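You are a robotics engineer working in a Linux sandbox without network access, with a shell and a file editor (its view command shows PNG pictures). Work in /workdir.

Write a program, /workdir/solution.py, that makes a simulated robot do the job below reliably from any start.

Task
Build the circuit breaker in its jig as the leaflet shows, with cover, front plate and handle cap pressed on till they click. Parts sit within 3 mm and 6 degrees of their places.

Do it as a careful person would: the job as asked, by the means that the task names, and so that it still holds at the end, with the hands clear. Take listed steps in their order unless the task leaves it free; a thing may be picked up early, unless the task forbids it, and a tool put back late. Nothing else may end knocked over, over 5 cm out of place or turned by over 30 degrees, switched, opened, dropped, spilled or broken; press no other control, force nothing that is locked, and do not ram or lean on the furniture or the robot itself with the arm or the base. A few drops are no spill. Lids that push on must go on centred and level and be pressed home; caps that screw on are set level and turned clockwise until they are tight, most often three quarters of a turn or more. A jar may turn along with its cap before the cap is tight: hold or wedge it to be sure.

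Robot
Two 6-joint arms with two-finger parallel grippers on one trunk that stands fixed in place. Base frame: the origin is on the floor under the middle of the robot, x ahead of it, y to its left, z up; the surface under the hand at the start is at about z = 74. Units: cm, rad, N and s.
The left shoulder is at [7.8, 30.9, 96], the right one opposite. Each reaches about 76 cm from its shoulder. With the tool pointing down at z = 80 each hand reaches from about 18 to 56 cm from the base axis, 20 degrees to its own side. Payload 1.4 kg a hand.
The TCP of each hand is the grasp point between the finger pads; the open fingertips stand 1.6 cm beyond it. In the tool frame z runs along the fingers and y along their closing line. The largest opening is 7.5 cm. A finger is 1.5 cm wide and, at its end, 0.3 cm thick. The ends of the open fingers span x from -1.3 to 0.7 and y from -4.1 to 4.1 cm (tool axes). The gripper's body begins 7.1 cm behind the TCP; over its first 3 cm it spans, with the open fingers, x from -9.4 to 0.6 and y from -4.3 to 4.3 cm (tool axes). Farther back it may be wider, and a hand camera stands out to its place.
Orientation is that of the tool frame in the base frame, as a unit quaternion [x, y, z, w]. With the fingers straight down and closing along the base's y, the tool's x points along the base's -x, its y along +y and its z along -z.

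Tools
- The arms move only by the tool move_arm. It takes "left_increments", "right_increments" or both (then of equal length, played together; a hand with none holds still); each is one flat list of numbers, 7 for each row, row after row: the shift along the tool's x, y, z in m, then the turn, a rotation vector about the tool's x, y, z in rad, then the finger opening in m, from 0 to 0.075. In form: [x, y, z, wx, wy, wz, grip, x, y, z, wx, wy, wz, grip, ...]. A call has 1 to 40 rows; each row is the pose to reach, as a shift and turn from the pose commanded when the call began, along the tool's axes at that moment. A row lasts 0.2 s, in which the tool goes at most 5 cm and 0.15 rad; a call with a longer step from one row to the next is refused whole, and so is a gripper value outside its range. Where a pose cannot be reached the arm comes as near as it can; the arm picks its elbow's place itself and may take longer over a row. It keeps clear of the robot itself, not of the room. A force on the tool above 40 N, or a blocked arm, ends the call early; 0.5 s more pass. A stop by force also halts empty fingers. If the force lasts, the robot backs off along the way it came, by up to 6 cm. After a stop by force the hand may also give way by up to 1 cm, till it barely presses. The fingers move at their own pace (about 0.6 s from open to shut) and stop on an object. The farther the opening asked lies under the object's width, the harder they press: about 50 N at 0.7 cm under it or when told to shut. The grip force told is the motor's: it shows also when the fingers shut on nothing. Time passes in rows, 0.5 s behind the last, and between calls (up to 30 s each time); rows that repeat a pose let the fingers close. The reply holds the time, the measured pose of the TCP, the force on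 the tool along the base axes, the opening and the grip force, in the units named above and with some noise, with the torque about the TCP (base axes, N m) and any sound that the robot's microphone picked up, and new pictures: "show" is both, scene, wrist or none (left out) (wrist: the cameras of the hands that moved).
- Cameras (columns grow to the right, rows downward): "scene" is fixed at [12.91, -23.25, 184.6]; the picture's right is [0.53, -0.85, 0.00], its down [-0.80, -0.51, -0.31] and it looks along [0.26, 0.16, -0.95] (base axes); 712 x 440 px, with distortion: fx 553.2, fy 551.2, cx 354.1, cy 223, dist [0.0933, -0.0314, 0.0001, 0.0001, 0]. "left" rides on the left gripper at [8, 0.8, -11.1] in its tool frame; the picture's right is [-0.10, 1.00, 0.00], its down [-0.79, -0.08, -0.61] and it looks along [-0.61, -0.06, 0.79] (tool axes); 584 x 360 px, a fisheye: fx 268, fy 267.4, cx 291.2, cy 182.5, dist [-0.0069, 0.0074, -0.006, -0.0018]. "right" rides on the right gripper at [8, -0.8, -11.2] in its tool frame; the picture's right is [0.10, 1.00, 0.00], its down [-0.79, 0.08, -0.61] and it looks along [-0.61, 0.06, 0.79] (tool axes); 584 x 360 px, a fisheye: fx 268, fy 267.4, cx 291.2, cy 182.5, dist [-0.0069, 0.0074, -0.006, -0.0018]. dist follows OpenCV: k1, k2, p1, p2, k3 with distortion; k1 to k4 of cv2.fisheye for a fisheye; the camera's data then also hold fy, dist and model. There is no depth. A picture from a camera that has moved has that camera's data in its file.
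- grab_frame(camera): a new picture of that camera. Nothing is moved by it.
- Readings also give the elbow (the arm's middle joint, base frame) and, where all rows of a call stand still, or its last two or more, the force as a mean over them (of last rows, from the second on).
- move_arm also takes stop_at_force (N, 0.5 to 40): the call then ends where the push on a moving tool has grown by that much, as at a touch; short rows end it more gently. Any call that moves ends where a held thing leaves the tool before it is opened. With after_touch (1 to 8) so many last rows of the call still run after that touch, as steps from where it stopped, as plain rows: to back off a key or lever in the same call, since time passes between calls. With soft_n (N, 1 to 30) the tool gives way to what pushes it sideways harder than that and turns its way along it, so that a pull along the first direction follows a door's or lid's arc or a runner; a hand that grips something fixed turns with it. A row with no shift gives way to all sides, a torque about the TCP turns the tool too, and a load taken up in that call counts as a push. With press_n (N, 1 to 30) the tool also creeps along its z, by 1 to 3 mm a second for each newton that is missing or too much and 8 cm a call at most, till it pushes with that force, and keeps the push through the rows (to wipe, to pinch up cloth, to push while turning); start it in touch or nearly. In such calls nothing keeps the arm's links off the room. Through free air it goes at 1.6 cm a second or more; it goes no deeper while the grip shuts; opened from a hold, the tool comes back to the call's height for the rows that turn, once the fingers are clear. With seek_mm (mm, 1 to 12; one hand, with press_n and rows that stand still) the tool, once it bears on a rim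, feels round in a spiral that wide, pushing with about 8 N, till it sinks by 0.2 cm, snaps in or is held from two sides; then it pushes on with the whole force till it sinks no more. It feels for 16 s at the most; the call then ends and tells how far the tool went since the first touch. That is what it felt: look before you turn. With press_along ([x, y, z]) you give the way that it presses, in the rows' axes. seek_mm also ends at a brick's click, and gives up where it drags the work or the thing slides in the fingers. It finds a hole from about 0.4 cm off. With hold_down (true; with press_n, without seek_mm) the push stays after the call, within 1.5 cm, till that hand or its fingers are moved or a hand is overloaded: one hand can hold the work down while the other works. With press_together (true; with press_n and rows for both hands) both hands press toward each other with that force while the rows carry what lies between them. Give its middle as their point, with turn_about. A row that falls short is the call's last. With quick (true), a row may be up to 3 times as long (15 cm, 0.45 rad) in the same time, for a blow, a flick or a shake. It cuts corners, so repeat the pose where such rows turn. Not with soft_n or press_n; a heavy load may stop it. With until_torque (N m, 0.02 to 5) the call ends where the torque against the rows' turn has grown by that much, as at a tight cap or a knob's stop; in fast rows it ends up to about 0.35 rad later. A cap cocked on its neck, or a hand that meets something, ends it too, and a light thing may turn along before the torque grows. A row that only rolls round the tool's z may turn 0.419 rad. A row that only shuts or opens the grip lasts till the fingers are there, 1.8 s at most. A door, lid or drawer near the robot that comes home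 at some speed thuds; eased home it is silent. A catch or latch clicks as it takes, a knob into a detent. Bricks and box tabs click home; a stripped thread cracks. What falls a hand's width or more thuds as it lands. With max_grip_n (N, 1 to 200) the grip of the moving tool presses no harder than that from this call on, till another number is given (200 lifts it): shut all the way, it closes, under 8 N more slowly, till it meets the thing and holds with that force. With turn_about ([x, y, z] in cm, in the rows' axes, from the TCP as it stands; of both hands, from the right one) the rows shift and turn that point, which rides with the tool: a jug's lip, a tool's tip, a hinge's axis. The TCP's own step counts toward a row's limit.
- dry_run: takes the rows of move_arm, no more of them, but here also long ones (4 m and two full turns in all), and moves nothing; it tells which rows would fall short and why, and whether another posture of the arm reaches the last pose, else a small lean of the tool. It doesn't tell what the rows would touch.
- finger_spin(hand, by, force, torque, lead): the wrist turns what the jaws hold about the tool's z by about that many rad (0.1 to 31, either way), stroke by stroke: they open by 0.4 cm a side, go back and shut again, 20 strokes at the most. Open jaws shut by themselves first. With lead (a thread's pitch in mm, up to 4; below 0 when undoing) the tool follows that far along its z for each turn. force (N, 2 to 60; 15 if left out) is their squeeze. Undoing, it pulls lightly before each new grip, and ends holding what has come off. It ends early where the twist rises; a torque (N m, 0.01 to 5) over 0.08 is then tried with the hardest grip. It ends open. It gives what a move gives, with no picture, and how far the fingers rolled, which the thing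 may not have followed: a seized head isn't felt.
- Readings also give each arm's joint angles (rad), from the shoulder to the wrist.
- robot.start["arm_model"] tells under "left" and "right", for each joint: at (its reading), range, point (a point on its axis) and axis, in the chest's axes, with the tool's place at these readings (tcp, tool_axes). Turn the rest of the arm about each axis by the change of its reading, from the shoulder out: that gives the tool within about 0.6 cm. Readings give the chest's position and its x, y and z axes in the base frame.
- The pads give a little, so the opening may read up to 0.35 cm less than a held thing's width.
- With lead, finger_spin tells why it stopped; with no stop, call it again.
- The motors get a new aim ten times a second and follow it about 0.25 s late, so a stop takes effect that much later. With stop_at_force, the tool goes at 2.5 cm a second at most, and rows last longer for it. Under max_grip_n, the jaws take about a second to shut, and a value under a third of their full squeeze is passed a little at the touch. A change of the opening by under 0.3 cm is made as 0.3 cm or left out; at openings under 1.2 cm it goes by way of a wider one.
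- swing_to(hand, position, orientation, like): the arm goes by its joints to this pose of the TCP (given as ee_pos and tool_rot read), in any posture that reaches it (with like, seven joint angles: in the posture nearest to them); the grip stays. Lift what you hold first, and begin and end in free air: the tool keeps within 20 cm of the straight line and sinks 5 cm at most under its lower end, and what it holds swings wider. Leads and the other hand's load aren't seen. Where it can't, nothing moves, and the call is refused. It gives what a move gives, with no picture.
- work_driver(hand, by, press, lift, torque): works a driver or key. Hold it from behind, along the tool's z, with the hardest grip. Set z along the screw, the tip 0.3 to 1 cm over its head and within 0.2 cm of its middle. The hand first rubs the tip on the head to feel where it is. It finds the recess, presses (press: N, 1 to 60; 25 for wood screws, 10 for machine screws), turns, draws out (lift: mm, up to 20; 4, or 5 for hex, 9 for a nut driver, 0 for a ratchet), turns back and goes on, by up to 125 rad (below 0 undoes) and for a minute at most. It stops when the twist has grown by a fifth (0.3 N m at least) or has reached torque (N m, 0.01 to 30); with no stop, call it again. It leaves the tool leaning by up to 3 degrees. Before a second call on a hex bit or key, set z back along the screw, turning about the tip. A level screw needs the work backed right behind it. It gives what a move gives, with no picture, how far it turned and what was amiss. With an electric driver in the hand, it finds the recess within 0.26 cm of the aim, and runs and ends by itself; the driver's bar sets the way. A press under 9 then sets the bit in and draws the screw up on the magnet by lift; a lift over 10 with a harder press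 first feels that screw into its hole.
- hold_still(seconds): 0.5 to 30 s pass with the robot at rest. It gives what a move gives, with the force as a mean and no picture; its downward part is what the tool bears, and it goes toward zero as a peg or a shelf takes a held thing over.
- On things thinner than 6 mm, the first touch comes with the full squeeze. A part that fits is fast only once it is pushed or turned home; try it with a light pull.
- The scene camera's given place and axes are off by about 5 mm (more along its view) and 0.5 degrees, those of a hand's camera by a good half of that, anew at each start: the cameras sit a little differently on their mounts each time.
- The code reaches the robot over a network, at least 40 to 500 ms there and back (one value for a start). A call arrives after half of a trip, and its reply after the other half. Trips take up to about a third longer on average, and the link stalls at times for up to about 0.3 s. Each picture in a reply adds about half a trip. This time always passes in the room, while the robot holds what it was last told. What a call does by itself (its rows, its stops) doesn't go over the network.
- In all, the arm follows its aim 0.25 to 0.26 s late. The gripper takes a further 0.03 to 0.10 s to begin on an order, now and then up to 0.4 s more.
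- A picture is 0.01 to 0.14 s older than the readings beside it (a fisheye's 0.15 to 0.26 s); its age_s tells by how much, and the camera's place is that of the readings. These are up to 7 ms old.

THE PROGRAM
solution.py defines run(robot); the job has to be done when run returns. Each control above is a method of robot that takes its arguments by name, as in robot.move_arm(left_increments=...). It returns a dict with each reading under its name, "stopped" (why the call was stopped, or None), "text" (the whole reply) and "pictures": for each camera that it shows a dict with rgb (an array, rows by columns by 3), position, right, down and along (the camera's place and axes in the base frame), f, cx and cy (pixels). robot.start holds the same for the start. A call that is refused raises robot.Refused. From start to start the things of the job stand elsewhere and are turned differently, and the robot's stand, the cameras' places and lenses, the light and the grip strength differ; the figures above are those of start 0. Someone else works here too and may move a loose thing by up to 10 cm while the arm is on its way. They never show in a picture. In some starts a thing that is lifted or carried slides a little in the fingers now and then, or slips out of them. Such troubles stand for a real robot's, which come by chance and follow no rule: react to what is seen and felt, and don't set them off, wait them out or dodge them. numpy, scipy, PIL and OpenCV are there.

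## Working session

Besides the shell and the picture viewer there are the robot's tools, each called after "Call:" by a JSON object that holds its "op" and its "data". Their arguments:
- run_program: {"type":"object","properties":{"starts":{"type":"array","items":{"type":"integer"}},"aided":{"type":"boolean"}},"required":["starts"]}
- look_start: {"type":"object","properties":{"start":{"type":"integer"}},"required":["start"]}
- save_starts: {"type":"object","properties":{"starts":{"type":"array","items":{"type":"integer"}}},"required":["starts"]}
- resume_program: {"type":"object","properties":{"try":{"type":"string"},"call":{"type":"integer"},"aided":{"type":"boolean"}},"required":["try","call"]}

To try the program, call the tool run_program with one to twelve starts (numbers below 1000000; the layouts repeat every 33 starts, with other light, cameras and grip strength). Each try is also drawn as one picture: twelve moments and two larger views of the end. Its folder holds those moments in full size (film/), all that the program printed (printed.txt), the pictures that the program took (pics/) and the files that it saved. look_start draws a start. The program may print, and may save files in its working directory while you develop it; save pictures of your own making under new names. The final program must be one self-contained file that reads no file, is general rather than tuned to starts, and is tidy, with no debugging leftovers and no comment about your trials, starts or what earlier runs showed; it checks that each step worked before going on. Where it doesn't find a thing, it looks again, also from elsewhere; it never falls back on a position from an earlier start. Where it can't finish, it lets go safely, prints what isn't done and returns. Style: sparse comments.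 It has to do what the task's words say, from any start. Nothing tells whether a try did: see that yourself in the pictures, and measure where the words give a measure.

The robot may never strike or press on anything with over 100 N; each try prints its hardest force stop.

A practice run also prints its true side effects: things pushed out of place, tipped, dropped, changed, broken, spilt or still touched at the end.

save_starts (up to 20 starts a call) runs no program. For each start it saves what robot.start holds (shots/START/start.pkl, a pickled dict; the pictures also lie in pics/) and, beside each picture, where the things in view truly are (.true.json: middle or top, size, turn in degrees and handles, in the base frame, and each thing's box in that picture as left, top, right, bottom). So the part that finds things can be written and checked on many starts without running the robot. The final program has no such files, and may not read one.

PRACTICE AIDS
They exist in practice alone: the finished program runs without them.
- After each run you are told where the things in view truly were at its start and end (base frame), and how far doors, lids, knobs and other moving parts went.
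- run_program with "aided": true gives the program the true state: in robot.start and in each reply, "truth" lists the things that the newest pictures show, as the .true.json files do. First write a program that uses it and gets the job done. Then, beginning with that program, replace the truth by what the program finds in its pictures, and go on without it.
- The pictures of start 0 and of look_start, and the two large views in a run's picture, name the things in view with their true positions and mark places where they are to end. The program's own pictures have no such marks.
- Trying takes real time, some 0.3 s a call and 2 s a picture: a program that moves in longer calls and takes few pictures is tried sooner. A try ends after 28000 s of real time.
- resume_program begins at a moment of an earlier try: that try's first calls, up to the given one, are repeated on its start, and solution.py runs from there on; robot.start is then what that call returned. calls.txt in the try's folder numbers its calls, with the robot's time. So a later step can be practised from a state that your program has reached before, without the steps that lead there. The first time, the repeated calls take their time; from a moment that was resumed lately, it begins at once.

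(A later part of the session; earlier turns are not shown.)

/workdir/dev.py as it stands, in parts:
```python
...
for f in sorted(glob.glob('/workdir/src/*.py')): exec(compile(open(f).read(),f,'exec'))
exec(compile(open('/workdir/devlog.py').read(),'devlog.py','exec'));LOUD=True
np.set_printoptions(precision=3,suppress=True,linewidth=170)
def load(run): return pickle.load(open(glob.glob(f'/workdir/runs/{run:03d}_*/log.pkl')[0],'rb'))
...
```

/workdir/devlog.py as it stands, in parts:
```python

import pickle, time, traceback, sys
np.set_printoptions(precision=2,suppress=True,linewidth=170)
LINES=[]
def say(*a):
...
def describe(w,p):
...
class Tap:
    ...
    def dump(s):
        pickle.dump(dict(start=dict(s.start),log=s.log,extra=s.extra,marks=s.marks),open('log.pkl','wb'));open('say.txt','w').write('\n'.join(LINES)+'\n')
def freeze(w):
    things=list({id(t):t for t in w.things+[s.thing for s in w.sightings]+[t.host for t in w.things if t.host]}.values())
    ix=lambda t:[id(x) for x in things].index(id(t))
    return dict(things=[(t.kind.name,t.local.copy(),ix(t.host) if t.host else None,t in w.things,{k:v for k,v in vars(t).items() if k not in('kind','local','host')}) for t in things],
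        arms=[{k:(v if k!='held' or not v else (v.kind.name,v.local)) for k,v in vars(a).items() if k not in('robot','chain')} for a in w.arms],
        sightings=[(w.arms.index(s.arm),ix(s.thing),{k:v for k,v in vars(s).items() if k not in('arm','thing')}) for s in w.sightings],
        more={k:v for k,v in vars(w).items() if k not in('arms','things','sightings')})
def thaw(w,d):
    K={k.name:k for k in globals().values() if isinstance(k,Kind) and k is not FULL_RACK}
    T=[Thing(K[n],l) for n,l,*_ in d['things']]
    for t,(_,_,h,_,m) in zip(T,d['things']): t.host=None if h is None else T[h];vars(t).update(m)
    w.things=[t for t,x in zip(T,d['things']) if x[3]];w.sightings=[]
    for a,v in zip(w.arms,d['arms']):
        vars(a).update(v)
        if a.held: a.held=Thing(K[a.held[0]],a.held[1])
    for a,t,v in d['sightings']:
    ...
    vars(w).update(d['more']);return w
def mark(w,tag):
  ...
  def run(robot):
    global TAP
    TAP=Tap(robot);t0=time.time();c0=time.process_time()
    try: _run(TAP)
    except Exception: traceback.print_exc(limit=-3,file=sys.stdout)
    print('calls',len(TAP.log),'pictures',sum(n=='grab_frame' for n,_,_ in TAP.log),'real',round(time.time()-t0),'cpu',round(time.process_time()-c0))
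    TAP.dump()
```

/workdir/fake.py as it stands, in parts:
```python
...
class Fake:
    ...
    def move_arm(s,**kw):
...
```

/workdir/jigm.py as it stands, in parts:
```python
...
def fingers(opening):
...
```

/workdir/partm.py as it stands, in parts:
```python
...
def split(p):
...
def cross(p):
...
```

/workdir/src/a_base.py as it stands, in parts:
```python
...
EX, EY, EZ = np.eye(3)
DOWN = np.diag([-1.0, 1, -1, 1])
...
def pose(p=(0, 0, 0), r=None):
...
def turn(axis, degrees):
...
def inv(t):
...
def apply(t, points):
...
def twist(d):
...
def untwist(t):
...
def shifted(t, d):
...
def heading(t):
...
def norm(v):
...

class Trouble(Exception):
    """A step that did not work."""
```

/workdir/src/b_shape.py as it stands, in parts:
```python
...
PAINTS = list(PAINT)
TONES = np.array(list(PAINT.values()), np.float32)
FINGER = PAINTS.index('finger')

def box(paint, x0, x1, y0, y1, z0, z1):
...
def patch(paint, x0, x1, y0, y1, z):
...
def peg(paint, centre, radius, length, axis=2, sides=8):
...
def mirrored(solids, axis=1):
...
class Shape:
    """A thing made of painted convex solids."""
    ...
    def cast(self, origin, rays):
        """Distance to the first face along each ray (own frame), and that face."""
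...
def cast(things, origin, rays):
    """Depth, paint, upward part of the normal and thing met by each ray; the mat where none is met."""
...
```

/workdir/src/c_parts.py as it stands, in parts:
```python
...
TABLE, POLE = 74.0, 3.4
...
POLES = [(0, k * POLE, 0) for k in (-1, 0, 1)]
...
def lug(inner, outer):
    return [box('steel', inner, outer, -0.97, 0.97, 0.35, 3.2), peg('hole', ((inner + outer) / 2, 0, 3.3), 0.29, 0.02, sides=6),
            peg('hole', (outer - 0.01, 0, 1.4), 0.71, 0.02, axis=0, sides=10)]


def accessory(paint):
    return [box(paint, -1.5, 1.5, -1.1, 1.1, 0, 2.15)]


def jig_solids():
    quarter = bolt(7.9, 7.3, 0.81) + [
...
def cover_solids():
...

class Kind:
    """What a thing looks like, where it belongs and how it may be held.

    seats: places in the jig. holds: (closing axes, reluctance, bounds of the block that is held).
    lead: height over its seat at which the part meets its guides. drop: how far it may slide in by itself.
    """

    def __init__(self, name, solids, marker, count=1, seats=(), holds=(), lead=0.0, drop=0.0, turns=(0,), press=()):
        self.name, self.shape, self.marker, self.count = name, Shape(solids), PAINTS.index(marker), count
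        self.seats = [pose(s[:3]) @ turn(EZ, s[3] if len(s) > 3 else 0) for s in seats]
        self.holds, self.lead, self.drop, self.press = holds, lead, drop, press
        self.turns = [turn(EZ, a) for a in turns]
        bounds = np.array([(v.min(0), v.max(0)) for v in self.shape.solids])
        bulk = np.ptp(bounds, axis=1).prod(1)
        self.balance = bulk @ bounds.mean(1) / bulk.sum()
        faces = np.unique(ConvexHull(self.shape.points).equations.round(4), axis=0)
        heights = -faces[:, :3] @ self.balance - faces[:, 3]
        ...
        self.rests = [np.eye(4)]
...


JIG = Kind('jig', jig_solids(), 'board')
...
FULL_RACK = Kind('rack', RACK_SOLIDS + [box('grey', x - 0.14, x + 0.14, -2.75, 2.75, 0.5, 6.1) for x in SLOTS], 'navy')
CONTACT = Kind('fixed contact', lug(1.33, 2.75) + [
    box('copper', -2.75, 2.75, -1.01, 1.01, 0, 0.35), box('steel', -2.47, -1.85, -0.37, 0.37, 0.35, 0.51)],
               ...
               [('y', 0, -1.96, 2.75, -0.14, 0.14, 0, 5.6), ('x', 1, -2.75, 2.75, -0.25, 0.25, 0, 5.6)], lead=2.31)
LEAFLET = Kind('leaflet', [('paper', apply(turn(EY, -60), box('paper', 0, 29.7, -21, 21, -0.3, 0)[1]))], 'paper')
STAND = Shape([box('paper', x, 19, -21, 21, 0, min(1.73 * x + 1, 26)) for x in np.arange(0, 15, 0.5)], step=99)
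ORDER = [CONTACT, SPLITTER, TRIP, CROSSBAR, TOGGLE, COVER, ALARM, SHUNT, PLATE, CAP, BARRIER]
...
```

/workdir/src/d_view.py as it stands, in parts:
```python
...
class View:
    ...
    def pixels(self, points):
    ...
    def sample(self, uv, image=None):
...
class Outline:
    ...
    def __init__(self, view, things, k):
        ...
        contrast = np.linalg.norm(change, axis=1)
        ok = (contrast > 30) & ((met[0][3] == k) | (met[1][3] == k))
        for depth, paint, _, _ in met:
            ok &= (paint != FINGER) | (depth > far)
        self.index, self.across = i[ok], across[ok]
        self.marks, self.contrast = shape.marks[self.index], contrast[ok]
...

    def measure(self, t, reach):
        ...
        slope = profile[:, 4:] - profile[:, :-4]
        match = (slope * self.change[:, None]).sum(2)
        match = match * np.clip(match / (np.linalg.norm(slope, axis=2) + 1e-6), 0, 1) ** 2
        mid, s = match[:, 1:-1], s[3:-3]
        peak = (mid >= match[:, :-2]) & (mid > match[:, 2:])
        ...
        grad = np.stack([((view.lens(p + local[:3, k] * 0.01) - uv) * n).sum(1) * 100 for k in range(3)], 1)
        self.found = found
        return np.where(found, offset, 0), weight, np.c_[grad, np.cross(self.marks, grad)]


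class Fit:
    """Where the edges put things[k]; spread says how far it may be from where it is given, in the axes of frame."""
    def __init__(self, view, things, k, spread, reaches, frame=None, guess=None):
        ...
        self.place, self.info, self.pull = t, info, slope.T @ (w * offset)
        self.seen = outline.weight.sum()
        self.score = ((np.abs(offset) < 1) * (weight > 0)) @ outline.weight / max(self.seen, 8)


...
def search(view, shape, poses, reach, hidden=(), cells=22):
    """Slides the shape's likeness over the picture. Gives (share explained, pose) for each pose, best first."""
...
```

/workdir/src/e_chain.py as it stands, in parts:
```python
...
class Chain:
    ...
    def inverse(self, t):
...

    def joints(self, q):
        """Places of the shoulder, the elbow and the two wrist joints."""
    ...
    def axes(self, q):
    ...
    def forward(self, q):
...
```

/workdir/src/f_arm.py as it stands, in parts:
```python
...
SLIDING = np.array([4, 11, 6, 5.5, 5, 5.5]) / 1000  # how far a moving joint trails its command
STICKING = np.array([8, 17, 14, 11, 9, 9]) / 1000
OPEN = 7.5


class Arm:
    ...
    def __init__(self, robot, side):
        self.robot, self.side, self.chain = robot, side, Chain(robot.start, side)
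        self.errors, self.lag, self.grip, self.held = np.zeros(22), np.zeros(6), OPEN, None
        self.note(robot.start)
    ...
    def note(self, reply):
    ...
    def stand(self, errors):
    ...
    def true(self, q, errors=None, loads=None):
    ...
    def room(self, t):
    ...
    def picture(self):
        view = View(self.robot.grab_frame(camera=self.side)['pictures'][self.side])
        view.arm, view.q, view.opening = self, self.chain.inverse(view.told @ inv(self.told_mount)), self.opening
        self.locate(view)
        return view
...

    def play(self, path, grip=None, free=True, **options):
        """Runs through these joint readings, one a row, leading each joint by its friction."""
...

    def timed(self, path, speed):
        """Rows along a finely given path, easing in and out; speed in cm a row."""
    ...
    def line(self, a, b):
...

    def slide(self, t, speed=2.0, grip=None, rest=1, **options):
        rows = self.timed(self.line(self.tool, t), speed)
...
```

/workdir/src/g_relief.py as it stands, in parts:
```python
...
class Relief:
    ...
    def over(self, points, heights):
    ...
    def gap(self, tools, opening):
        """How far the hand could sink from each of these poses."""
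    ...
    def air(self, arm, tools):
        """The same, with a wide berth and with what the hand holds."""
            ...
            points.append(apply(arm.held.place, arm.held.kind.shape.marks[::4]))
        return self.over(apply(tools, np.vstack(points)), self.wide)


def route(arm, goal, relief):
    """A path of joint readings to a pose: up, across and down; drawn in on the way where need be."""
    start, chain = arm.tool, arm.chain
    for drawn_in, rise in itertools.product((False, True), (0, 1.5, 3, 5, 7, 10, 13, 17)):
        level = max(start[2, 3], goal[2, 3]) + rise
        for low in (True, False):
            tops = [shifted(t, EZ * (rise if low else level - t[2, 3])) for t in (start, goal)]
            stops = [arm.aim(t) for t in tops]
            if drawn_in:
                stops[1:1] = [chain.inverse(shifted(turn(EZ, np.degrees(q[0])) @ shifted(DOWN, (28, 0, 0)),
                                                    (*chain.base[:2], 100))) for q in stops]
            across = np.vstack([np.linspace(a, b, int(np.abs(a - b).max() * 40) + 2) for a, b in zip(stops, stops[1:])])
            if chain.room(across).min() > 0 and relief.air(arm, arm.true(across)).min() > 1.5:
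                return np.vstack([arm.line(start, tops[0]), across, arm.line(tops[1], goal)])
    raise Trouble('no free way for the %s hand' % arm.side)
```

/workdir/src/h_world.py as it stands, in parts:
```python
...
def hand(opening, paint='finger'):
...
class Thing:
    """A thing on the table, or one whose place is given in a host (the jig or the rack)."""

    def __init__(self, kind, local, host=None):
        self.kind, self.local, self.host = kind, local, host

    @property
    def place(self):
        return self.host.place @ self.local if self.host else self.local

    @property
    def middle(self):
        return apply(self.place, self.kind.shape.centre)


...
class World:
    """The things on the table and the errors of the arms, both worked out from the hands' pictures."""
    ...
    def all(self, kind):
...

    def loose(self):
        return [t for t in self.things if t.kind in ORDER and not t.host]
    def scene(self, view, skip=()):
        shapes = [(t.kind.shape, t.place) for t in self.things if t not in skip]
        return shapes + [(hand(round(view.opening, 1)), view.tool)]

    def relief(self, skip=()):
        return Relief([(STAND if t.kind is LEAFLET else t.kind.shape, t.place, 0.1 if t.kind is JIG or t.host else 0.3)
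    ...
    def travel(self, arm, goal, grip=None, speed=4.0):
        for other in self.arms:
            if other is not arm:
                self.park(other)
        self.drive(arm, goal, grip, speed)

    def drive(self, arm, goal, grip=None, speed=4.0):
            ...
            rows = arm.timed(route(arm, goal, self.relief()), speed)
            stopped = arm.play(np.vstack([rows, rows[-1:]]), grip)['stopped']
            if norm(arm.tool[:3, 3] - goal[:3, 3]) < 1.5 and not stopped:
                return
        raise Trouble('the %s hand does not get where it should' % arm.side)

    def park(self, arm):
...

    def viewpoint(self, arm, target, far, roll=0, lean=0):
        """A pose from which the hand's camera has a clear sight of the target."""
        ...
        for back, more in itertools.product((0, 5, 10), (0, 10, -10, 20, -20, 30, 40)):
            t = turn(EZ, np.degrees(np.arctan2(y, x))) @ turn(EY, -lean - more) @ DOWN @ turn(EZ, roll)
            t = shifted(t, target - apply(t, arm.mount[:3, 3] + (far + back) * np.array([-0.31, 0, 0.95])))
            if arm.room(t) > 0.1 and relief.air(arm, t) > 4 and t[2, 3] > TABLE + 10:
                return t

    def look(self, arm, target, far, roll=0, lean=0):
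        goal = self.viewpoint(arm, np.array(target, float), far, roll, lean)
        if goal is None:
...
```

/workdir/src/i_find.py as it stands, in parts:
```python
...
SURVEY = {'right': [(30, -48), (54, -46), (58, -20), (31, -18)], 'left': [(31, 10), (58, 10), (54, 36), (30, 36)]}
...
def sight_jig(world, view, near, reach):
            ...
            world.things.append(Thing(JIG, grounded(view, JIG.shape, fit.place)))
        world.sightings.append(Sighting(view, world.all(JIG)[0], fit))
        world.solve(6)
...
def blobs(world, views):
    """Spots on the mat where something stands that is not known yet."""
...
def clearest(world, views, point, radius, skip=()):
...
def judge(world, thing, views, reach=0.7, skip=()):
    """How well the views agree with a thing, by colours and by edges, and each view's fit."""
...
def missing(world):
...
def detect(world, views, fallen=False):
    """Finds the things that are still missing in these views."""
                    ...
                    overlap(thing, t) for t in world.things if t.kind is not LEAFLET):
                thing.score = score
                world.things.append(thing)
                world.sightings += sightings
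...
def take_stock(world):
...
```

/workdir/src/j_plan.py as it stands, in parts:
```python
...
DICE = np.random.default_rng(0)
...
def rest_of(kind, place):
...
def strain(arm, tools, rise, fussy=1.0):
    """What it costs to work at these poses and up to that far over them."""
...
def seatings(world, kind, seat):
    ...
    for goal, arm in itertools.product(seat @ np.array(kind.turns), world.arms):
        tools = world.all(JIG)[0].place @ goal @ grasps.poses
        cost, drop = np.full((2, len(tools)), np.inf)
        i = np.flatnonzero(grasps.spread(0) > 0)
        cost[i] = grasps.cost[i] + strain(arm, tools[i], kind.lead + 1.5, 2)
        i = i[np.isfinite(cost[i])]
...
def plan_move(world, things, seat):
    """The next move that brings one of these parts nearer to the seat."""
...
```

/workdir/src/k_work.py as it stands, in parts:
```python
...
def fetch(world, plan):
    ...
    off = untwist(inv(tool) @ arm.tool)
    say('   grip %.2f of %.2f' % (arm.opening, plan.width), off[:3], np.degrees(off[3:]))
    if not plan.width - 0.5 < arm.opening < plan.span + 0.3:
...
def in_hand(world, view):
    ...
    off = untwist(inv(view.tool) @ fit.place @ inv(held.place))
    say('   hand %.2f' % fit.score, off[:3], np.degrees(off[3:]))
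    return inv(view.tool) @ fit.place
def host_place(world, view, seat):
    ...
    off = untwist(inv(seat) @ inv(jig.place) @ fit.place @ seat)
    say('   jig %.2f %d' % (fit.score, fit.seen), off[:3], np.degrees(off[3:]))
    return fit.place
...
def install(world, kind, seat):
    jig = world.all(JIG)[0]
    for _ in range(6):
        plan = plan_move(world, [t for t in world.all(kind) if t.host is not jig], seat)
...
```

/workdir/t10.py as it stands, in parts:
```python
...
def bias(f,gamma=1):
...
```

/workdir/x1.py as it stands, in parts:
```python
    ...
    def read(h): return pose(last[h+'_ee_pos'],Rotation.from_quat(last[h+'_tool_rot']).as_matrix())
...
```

View /workdir/v/a.png

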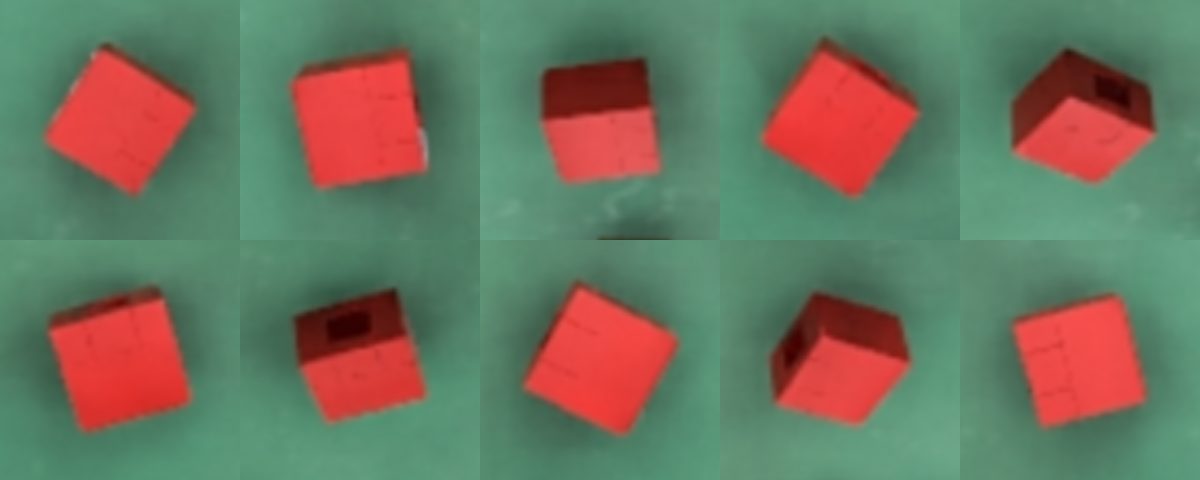

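```bash
cd /workdir && cp -r src old/src_ctx5 && python - <<'E'
import re
def sub(f,a,b,n=1):
    s=open(f).read();assert a in s,(f,a);open(f,'w').write(s.replace(a,b) if n==0 else s.replace(a,b,n))
f='src/c_parts.py'
sub(f,"box('steel', inner, outer, -0.97, 0.97, 0.35, 3.2)","box('steel', inner, outer, -1, 1, 0.35, 3.2)")
s=open(f).read()
a=s.index('class Kind:');b=s.index('        bounds = np.array([(v.min(0)')
s=s[:a]+'''class Kind:
    """What a thing looks like, where it belongs and how it may be held.

    seats: places in the jig. holds: (closing axes, reluctance, bounds of the block that is held).
    gates: (height over the seat at which it meets a guide, play along x, play along y). drop: how far it may slide in
    by itself. host: the part that it goes onto. twins: (axis, angles) of the turns after which it looks much the same.
    """

    def __init__(self, name, solids, marker, count=1, seats=(), holds=(), gates=(), drop=0.0, turns=(0,), host=None,
                 clicks=False, twins=None, label=None):
        self.name, self.shape, self.marker, self.count = name, Shape(solids), PAINTS.index(marker), count
        self.seats = [pose(s[:3]) @ turn(EZ, s[3] if len(s) > 3 else 0) for s in seats]
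        self.holds, self.gates, self.drop, self.host, self.clicks, self.label = holds, np.array(gates), drop, host, clicks, label
        self.turns, middle = [turn(EZ, a) for a in turns], pose(self.shape.centre)
        self.twins = twins and np.array([middle @ turn(twins[0], a) @ inv(middle) for a in twins[1]])
'''+s[b:]
a=s.index("CONTACT = Kind(");b=s.index("LEAFLET = Kind(")
s=s[:a]+'''CONTACT = Kind('fixed contact', lug(1.27, 2.75) + [
    box('copper', -2.75, 2.75, -1.01, 1.01, 0, 0.35), box('steel', -2.47, -1.85, -0.37, 0.37, 0.35, 0.51)],
    'copper', 3, [(5.16, y, 1.31) for y in (0, POLE, -POLE)],
    [('xy', 0, 1.27, 2.75, -1, 1, 0, 3.2)], [(2.31, 0.6, 0.22), (0.55, 0.1, 0.12)], drop=0.1)
SPLITTER = Kind('splitter pack', mirrored([
    box('red', -1.29, 1.29, 1.29, 1.51, 0, 3.95), box('steel', -1.12, -0.02, 0.65, 1.29, 3.8, 3.9),
    box('stack', -1.12, -0.02, 0.65, 1.29, 0.2, 3.8)]) + [
    box('red', 1.2, 1.29, -1.29, 1.29, 0, 3.75), box('steel', -0.02, 1.26, -1.29, 1.29, 3.8, 3.9),
    box('stack', -0.02, 1.2, -1.29, 1.29, 0.2, 3.8)],
    'red', 3, [(4.7, y, 1.8) for y in (0, POLE, -POLE)],
    [('y', 0, -1.29, 1.29, -1.51, 1.51, 0, 3.95), ('x', 0.2, -1.29, 1.29, 0.65, 1.51, 0, 3.9),
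     ('x', 0.2, -1.29, 1.29, -1.51, -0.65, 0, 3.9)], [(1.82, 0.11, 0.11)], drop=1.15)
TRIP = Kind('trip unit', lug(-0.97, -2.45) + mirrored([box('brown', -0.53, 2.45, 1.3, 1.51, 0, 4.25)]) + [
    box('steel', -0.36, 2.45, -1.3, 1.3, 4.1, 4.25), peg('blue', (1.36, 0, 4.25), 0.53, 0.06, sides=10),
    box('brown', 2.25, 2.45, -1.3, 1.3, 0, 1.15), box('copper', -2.45, -0.1, -1, 1, 0, 0.35),
    box('hole', -0.2, 2.2, -1.3, 1.3, 0.35, 4.1), box('stack', 2.2, 2.3, -0.8, 0.8, 1.15, 4.1)],
    'brown', 3, [(-5.46, y, 1.31) for y in (0, POLE, -POLE)],
    [('y', 0, -0.53, 2.45, -1.51, 1.51, 0, 4.25), ('x', 0.5, -0.53, 2.45, -1.51, 1.51, 0, 4.25),
     ('y', 0.3, -2.45, -0.97, -1, 1, 0, 3.2)], [(2.31, 0.12, 0.11), (0.55, 0.12, 0.12)], drop=1.3)
CROSSBAR = Kind('contact crossbar', spread([
    box('cream', -2.65, -0.67, -1.08, 1.08, 0, 2.5), patch('copper', -2.36, -0.67, -0.34, 0.34, 2.5),
    box('copper', -0.67, 2.64, -0.4, 0.4, 0.45, 1.17)], POLES) + [box('cream', -2.27, -1.05, -4.88, 4.88, 0.1, 1.32)],
    'cream', 1, [(1.66, 0, 2.28)], [('xy', 0, -2.65, -0.67, y - 1.08, y + 1.08, 0, 2.5) for _, y, _ in POLES],
    [(3, 0.38, 0.2), (1.24, 0.1, 0.1)], drop=0.4)
TOGGLE = Kind('toggle mechanism', mirrored([
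    box('mirror', -2.14, -0.4, 1.21, 1.48, 0, 4.55), box('mirror', 0.96, 2.14, 1.21, 1.48, 0, 4.55),
    box('mirror', -0.4, 0.96, 1.21, 1.48, 2.3, 4.55), box('hole', -1.7, 1.82, 0.41, 1.21, 3.8, 4.54)]) + [
    box('mirror', 0, 0.52, -0.39, 0.39, 4.55, 7.45), box('steel', -2.07, 2.04, -0.4, 0.4, 4.25, 4.56),
    box('brass', -2.04, -1.74, -1.21, 1.21, 4, 4.3), box('brass', 1.8, 2.1, -1.21, 1.21, 4, 4.3)],
    'hole', 1, [(-0.28, 0, 1.31)], [('y', 0, -2.14, 2.14, -1.48, 1.48, 2.3, 4.55), ('xy', 1, 0, 0.52, -0.39, 0.39, 4.55, 7.45)],
    [(3.47, 1, 0.13), (2.3, 0.1, 0.11)], drop=0.4, twins=(EZ, (0, 180)))
COVER = Kind('cover', cover_solids(), 'orange', 1, [(0, 0, 2.77)], [('xy', 0, -1.78, 1.78, -1.68, 1.68, 3.63, 5.13)],
             [(2.1, 0.12, 0.15), (0.9, 0.1, 0.1)], clicks=True)
ALARM, SHUNT = (
    Kind(name, [box(paint, -1.5, 1.5, -1.1, 1.1, 0, 2.15)], paint, 1, [(0, y, 5.17)], [('xy', 0, -1.5, 1.5, -1.1, 1.1, 0, 2.15)],
         [(1.23, 0.09, 0.09)], drop=0.6, host=COVER, twins=(EZ, (0, 180)), label=label)
    for name, paint, y, label in (('alarm switch', 'yellow', 3.42, ('AL', 1.15)), ('shunt release', 'blue', -3.42, ('SHT', 1.5))))
PLATE = Kind('front plate', mirrored([
    box('slate', -2.7, 2.7, 1.8, 5.03, 1.17, 1.37), box('slate', -2.7, 2.7, 4.83, 5.03, 0, 1.17)]) + mirrored([
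    box('slate', 2.5, 2.7, -4.83, 4.83, 0, 1.17), box('slate', 1.88, 2.7, -1.8, 1.8, 1.17, 1.37)], 0) + [
    patch('orange', -2.68, -2.07, -4.9, 4.9, 1.37)],
    'orange', 1, [(0, 0, 6.4)], [('x', 0, -2.7, 2.7, -5.03, 5.03, 0, 1.37)], [(0.95, 0.5, 0.25), (0.4, 0.1, 0.1)],
    host=COVER, clicks=True)
CAP = Kind('handle cap', [box('red', -0.65, 0.65, -1.09, 1.09, 0, 2.18)], 'red', 1, [(-0.02, 0, 7.9)],
           [('xy', 0, -0.65, 0.65, -1.09, 1.09, 0, 2.18)], [(0.86, 0.08, 0.08)], turns=(0, 180), host=TOGGLE, clicks=True,
           twins=(EX, (0, 90, 180, 270)))
BARRIER = Kind('phase barrier', [box('grey', -2.75, -1.96, -0.25, 0.25, 0, 5.6), box('grey', -1.96, 2.75, -0.14, 0.14, 0, 5.6)],
               'grey', 4, [(x, y, 1.31, a) for x, a in ((10.03, 0), (-10.03, 180)) for y in (1.7, -1.7)],
               [('y', 0, -1.96, 2.75, -0.14, 0.14, 0, 5.6)], [(2.31, 0.12, 0.08)])
'''+s[b:]
s=s.replace('''def accessory(paint):
    return [box(paint, -1.5, 1.5, -1.1, 1.1, 0, 2.15)]


''','')
open(f,'w').write(s)

f='src/b_shape.py'
sub(f,"FINGER = PAINTS.index('finger')","FINGER, METALS = PAINTS.index('finger'), [PAINTS.index('steel'), PAINTS.index('mirror')]")
f='src/d_view.py'
sub(f,"""        ok = (contrast > 30) & ((met[0][3] == k) | (met[1][3] == k))
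""","""        shiny = (np.isin(met[0][1], METALS) | np.isin(met[1][1], METALS)) & (far < 16)  # metal mirrors the hand
        ok = (contrast > 30) & ((met[0][3] == k) | (met[1][3] == k))
""")
sub(f,"self.index, self.across = i[ok], across[ok]","self.index, self.across, self.shiny = i[ok], across[ok], shiny[ok]")
sub(f,"""        match = (slope * self.change[:, None]).sum(2)
        match = match * np.clip(match / (np.linalg.norm(slope, axis=2) + 1e-6), 0, 1) ** 2
""","""        match, strength = (slope * self.change[:, None]).sum(2), np.linalg.norm(slope, axis=2) + 1e-6
        match = np.maximum(match * np.clip(match / strength, 0, 1) ** 2, 0.7 * strength * self.shiny[:, None])
""")
sub(f,"""        self.found = found
""","")
sub(f,"""        self.seen = outline.weight.sum()
""","""        self.seen, self.focus = outline.weight.sum(), (w @ outline.marks + 1e-6 * shape.centre) / (w.sum() + 1e-6)
""")

f='src/e_chain.py'
sub(f,"""    def joints(self, q):""","""    def within(self, q):
        return np.maximum(np.clip(q, self.limits[:, 0] + 0.01, self.limits[:, 1] - 0.01), (-9, -9, 0.12, -9, -9, -9))

    def joints(self, q):""")

f='src/f_arm.py'
s=open(f).read()
s=s.replace("""OPEN = 7.5
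""","""LEADING = np.array([-6, 8, 2, -5, -6, -3.5]) / 1000  # what makes up for that in a downward stroke
STIFFNESS = np.array([80, 80, 80, 10, 10, 10])  # N m a rad
OPEN = 7.5
""")
s=s.replace("self.errors, self.lag, self.grip, self.held = np.zeros(22), np.zeros(6), OPEN, None","self.errors, self.lag, self.lead, self.grip, self.held = np.zeros(22), np.zeros(6), LEADING, OPEN, None")
s=s.replace("""        view.arm, view.q, view.opening = self, self.chain.inverse(view.told @ inv(self.told_mount)), self.opening
""","""        view.arm, view.opening, view.held = self, self.opening, self.held
        view.q = self.chain.inverse(view.told @ inv(self.told_mount))
""")
a=s.index("    def play(");b=s.index("    def timed(")
s=s[:a]+'''    def play(self, path, grip=None, lead=None):
        """Runs through these joint readings, one a row, leading each joint by so much, else by its friction."""
        self.grip, heard = self.grip if grip is None else float(np.clip(grip, 0, OPEN)), ''
        for part in np.array_split(path, (len(path) + 39) // 40):
            before, origin, rows = self.q, inv(self.chain.forward(self.q + self.lag)), []
            lag, last = self.lag, self.q
            for q in part:
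                moving = np.abs(q - last) > 0.0015
                lag, last = np.where(moving, np.sign(q - last) * SLIDING, lag), np.where(moving, q, last)
                command = self.chain.within(q + (lag if lead is None else lead))
                step = untwist(origin @ self.chain.forward(command))
                rows += [*step[:3] / 100, *step[3:], self.grip / 100]
            reply = self.robot.move_arm(**{self.side + '_increments': [float(v) for v in rows]})
            self.note(reply)
            self.lag, heard = command - self.q, heard + reply['text']
            if lead is None:
                slid = (np.abs(self.q - before) > 0.012) & (lag * (self.q - before) > 0)
                self.lag, self.lead = np.where(slid, lag, np.clip(self.lag, -STICKING, STICKING)), LEADING
            if reply['stopped'] or 'out of reach' in reply['text']:
                self.lag, self.lead = np.zeros(6), LEADING
                break
        if self.held and self.opening < self.held.width / 2:
            kind, self.held = self.held.kind, None
            raise Trouble('the %s slipped out of the fingers' % kind.name, self.tool[:3, 3])
        return heard

'''+s[b:]
a=s.index("    def slide(")
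s=s[:a]+'''    def slide(self, t, speed=2.0):
        self.play(self.timed(self.line(self.tool, t), speed))

    def aside(self, t):
        """Joint readings a little off a pose, from which each joint comes to it from the same side every time."""
        outward = (t[:3, 3] - self.chain.base) * (1, 1, 0)
        return self.aim(shifted(t, 0.5 * EZ - outward / norm(outward))) + (0.025, 0, 0, 0, 0.025, 0.025)

    def descent(self, t, length):
        return self.aim(np.array([shifted(t, EZ * h) for h in np.r_[np.linspace(length, 0, int(length / 0.4) + 2), 0]]))

    def stroke(self, t, length):
        """Comes down to a pose from that far above it, always in the same way."""
        top, down = shifted(t, EZ * length), self.descent(t, length)
        up, aside = self.line(self.tool, shifted(self.tool, EZ * max(top[2, 3] - self.tool[2, 3], 0))), self.aside(top)
        way = self.timed(np.vstack([up, np.linspace(up[-1], aside, 20)]), 1.8)
        return self.play(np.vstack([way, aside, (aside + down[0]) / 2, down[0], down]), lead=self.lead)

    def rehearse(self, t):
        """A stroke in free air shows how far the joints have to be led hereabouts."""
        self.stroke(t, 1.5)
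        self.lead = self.lead + np.clip(self.chain.within(self.aim(t)) - self.q, -0.03, 0.03)

    def lower(self, t, length):
        return self.play(self.descent(t, length)[1:], lead=self.lead)

    def press(self, point, force):
        """Pushes straight down at a point by loading each joint's spring with its share of the force."""
        q = self.q + self.errors[:6]
        pivots = np.vstack([self.chain.base, self.chain.joints(q)])[[0, 1, 2, 3, 4, 4]]
        torque = (self.chain.axes(q) * np.cross(apply(inv(self.stand(self.errors)), point) - pivots, -EZ * force)).sum(1) / 100
        shares = np.minimum(np.linspace(0.15, 1.3, 12), 1)
        heard = self.play(self.q + np.outer(shares, torque / STIFFNESS), lead=self.lead)
        say('   pressed', self.force, [l for l in heard.split('\\n') if ':' not in l or 'sound' in l or 'click' in l or 'stop' in l])
        return heard + self.relax()

    def relax(self):
        neutral = self.lead - LEADING
        return self.play(self.q + np.linspace(self.lag - neutral, 0, int(np.abs(self.lag).max() / 0.05) + 2)[1:], lead=neutral)

    def set_grip(self, opening):
        return self.play(np.tile(self.q, (2, 1)), opening, self.lag)
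'''
open(f,'w').write(s)

f='src/a_base.py'
sub(f,'''

class Trouble(Exception):
    """A step that did not work."""
''','''
class Trouble(Exception):
    """A step that did not work; with a spot, things there may not be as they are believed to be."""

    def __init__(self, text, spot=None):
        super().__init__(text)
        self.spot = spot
''')

f='src/g_relief.py'
s=open(f).read()
a=s.index("def route(")
s=s[:a]+'''def route(arm, goal, relief):
    """A path of joint readings to a pose: up, across and down; drawn in on the way where need be."""
    start, chain = arm.tool, arm.chain
    for least, drawn_in, rise in itertools.product((-0.1, -9), (False, True), (0, 1.5, 3, 5, 7, 10, 13, 17)):
        level = max(start[2, 3], goal[2, 3]) + rise
        for low in (True, False):
            tops = [shifted(t, EZ * (rise if low else level - t[2, 3])) for t in (start, goal)]
            stops = [arm.aim(t) for t in tops]
            if drawn_in:
                stops[1:1] = [chain.inverse(shifted(turn(EZ, np.degrees(q[0])) @ shifted(DOWN, (28, 0, 0)),
                                                    (*chain.base[:2], 100))) for q in stops]
            across = np.vstack([np.linspace(a, b, int(np.abs(a - b).max() * 40) + 2) for a, b in zip(stops, stops[1:])])
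            if chain.room(across).min() > least and relief.air(arm, arm.true(chain.within(across))).min() > 1.5:
                return chain.within(np.vstack([arm.line(start, tops[0]), across, arm.line(tops[1], goal)]))
    raise Trouble('no free way for the %s hand' % arm.side)
'''
s=s.replace('''        return self.over(apply(tools, np.vstack(points)), self.wide)
''','''        return self.over(apply(tools, np.vstack(points)), self.wide)

    def headroom(self, arm, tool):
        """How far over a pose a stroke has to begin."""
        return max(0.5 - self.air(arm, np.array([tool, arm.true(arm.aside(tool))])).min(), 1.5)
''')
open(f,'w').write(s)

f='src/h_world.py'
sub(f,'''    """A thing on the table, or one whose place is given in a host (the jig or the rack)."""

    def __init__(self, kind, local, host=None):
        self.kind, self.local, self.host = kind, local, host
''','''    """A thing on the table, or one whose place is given in a host (the jig or the rack); sure: of its way round."""

    def __init__(self, kind, local, host=None, sure=False):
        self.kind, self.local, self.host, self.sure = kind, local, host, sure or kind.twins is None
''')
sub(f,'''        shapes = [(t.kind.shape, t.place) for t in self.things if t not in skip]
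        return shapes + [(hand(round(view.opening, 1)), view.tool)]
''','''        shapes = [(t.kind.shape, t.place) for t in self.things if t not in skip]
        shapes += [(t.kind.shape, view.tool @ t.place) for t in [view.held] if t and t not in skip]
        return shapes + [(hand(round(view.opening, 1)), view.tool)]
''')
sub(f,'''            stopped = arm.play(np.vstack([rows, rows[-1:]]), grip)['stopped']
            if norm(arm.tool[:3, 3] - goal[:3, 3]) < 1.5 and not stopped:
                return
        raise Trouble('the %s hand does not get where it should' % arm.side)
''','''            arm.play(np.vstack([rows, rows[-1:]]), grip)
            if norm(arm.tool[:3, 3] - goal[:3, 3]) < 1.5:
                return
        raise Trouble('the %s hand does not get where it should' % arm.side, goal[:3, 3])
''')
sub(f,"def viewpoint(self, arm, target, far, roll=0, lean=0):","def viewpoint(self, arm, target, far, roll=0, lean=0, bearing=0):")
sub(f,"turn(EZ, np.degrees(np.arctan2(y, x))) @","turn(EZ, np.degrees(np.arctan2(y, x)) + bearing) @")
sub(f,"relief.air(arm, t) > 4 and t[2, 3] > TABLE + 10:","relief.air(arm, t) > 2.5:")
sub(f,"def look(self, arm, target, far, roll=0, lean=0):","def look(self, arm, target, far, roll=0, lean=0, bearing=0):")
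sub(f,"np.array(target, float), far, roll, lean)","np.array(target, float), far, roll, lean, bearing)")
sub(f,'''    def loose(self):''','''    @property
    def jig(self):
        return self.all(JIG)[0]

    def nearest_arms(self, point):
        return sorted(self.arms, key=lambda arm: norm(point - arm.chain.base))

    def loose(self):''')
sub(f,'''        for other in self.arms:
            if other is not arm:
                self.park(other)
''','''        for other in self.arms:
            if other is not arm:
                self.park(other)
''')
f='src/i_find.py'
sub(f,"                thing.score = score\n","")
sub(f,"jig = world.all(JIG)[0]\n","jig = world.jig\n")
sub(f,"world.all(JIG)[0], fit","world.jig, fit")
f='src/j_plan.py'
sub(f,"world.all(JIG)[0].place","world.jig.place")
sub(f,"strain(arm, tools[i], kind.lead + 1.5, 2)","strain(arm, tools[i], kind.gates[0, 0] + 3, 2)")
E
rm src/k_work.py
cat > src/k_close.py <<'E'


# ---------------------------------------------------------------- close looks

def line_of_sight(view, fit):
    sight = apply(fit.place, fit.focus) - view.place[:3, 3]
    return sight / norm(sight)


def levelled(view, fit, like):
    """How far to move a fit along its line of sight to the height of `like`: a part's size tells its distance poorly."""
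    sight = line_of_sight(view, fit)
    return sight * (apply(like, fit.focus) - apply(fit.place, fit.focus))[2] / sight[2]


def sight(world, view, thing, place, reach):
    """The thing near that place, as a close picture shows it: (score, place)."""
    shape, hidden = thing.kind.shape, world.scene(view, [thing])
    middle = pose(apply(place, shape.centre))
    poses = [middle @ turn(EZ, a) @ inv(middle) @ place for a in (0, -10, 10, -20, 20)]
    likeness, guess = search(view, shape, poses, reach, hidden)[0]
    fit = Fit(view, [(shape, place)] + hidden, 0, (2, 2, 0.25, 0.004, 0.004, 0.3), (6, 4, 3, 2, 2, 2), guess=guess)
    say('   sight %.2f+%.2f' % (likeness, fit.score), (fit.place - place)[:3, 3], '%.1f' % heading(fit.place @ inv(place)))
    return likeness + fit.score, shifted(fit.place, levelled(view, fit, place))


def confirm(world, view, thing):
    """Corrects the place of a part from a close picture."""
    score, place = sight(world, view, thing, thing.place, 0.8 if thing.host else 1.5)
    if score < 1.0:
        raise Trouble('the %s is not where it was' % thing.kind.name, thing.middle)
    thing.local = inv(thing.host.place) @ place if thing.host else place


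def intruder(world, view, point, radius):
    """Whether something that is not known stands near a point."""
    return any(norm((spot - point)[:2]) < radius for spot in blobs(world, [view]))


def lettering(view, kind, place):
    """How well the top of a part matches its label, read upright."""
    text, width = kind.label
    ink = cv2.putText(np.zeros((120, 300), np.uint8), text, (20, 90), cv2.FONT_HERSHEY_SIMPLEX, 3, 255, 13)
    x, y, w, h = cv2.boundingRect(ink)
    ink = cv2.resize(ink[y:y + h, x:x + w], (int(width / 0.04), 15), interpolation=cv2.INTER_AREA)
    ink = cv2.GaussianBlur(np.pad(ink, 3).astype(np.float32), (0, 0), 1.2)
    x, y = np.meshgrid(np.arange(0.6, -0.61, -0.04), np.arange(1, -1.01, -0.04), indexing='ij')
    top = np.stack([x, y, 0 * x + kind.shape.hi[2]], -1)
    seen = view.sample(view.pixels(apply(place, top)).reshape(*x.shape, 2))[..., 0]
    return np.abs(cv2.matchTemplate(seen, ink, cv2.TM_CCOEFF_NORMED)).max()


def socket(world, view, thing, place):
    """Above 0 if the picture shows a socket in the foot of the cap so placed, below 0 if it shows none."""
    x, y = np.meshgrid(np.linspace(-0.2, 0.2, 3), [-0.25, 0, 0.25, -0.85, -0.75, 0.75, 0.85])
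    points, eye = apply(place, np.stack([x, y, 0 * x], -1).reshape(-1, 3)), view.place[:3, 3]
    far = np.linalg.norm(points - eye, axis=1)
    rays = (points - eye) / far[:, None]
    if rays[4] @ place[:3, 2] < 0.3 or (cast(world.scene(view, [thing]), eye, rays)[0] < far).any():
        return 0
    red = view.sample(view.pixels(points)[None])[0, :, 0]
    return np.clip((0.8 - np.median(red[:9]) / np.median(red[9:])) * 8, -1.5, 1.5)


def examine(world, thing):
    """Settles which way round a part stands that looks much the same when turned."""
    kind, evidence = thing.kind, np.zeros(len(thing.kind.twins))
    for arm, bearing in itertools.product(world.nearest_arms(thing.middle), (0, 90, -90, 45, -45)):
        for view in world.look(arm, thing.middle, 16, 0, 25 if kind is CAP else 10, bearing):
            if kind is TOGGLE:
                evidence += [8 * sight(world, view, thing, way, 1.5)[0] for way in thing.place @ kind.twins]
                continue
            confirm(world, view, thing)
            evidence += [10 * lettering(view, kind, way) if kind.label else socket(world, view, thing, way)
                         for way in thing.place @ kind.twins]
        say('   examine', kind.name, evidence)
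        if np.diff(np.sort(evidence))[-1] > 1:
            break
    thing.local, thing.sure = thing.local @ kind.twins[evidence.argmax()], True


def look_again(world, spot):
    """Forgets the loose parts round a spot that are no longer there, and finds them anew."""
    spot, views = np.r_[spot[:2], TABLE], []
    for arm, (far, lean, bearing) in itertools.product(world.nearest_arms(spot), ((30, 0, 0), (26, 10, 60), (26, 10, -60))):
        if len(views) < 3:
            views += world.look(arm, spot, far, 0, lean, bearing)
    for thing in world.loose():
        seeing = clearest(world, views, thing.middle, thing.kind.shape.radius, [thing])[:3]
        if seeing and norm(thing.middle - spot) < 18:
            score, fits = judge(world, thing, seeing, 1.0)
            say('   still there?', thing.kind.name, thing.middle, '%.2f' % score)
            if score < 1.0 or norm(thing.middle[:2] - spot[:2]) < 1:
                world.things.remove(thing)
    for fallen in (False, True):
        detect(world, views, fallen)
    say('   looked again; missing', [k.name for k in missing(world)])


def look_everywhere(world):
    """Looks over the whole table for what is missing, from other places each time."""
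    views = [view for arm in world.arms for spot in SURVEY[arm.side]
             for view in world.look(arm, np.r_[spot + DICE.uniform(-5, 5, 2), TABLE], 28, DICE.uniform(-40, 40))]
    for fallen in (False, True):
        detect(world, views, fallen)
    say('   looked everywhere; missing', [k.name for k in missing(world)])


class Held(Thing):
    """A part in the fingers; its place is given in the tool's frame."""

    def __init__(self, world, arm, thing, guess):
        super().__init__(thing.kind, guess)
        self.width, self.bias, view = arm.opening, np.zeros(3), arm.picture()
        fit = self.fit(world, view, (0.4, 0.05, 0.3, 0.003, 0.006, 0.006))
        shift = levelled(view, fit, thing.place)
        self.local, self.bias, self.score = inv(view.tool) @ shifted(fit.place, shift), shift @ view.tool[:3, :3], fit.score
        off = untwist(self.local @ inv(guess))
        say('   held %.2f' % fit.score, off[:3], np.degrees(off[3:]), 'bias %.2f' % self.bias[2])

    def fit(self, world, view, spread, guess=None):
        shapes = [(self.kind.shape, view.tool @ shifted(self.local, -self.bias))] + world.scene(view, [self])
        return Fit(view, shapes, 0, spread, (8, 6, 4, 3, 2, 2), view.tool, guess)

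    def update(self, world, view):
        """Follows the part if it has slid in the fingers. Gives the line of sight to it."""
        shape, spread = self.kind.shape, (0.3, 0.03, 0.3, 0.003, 0.05, 0.006)
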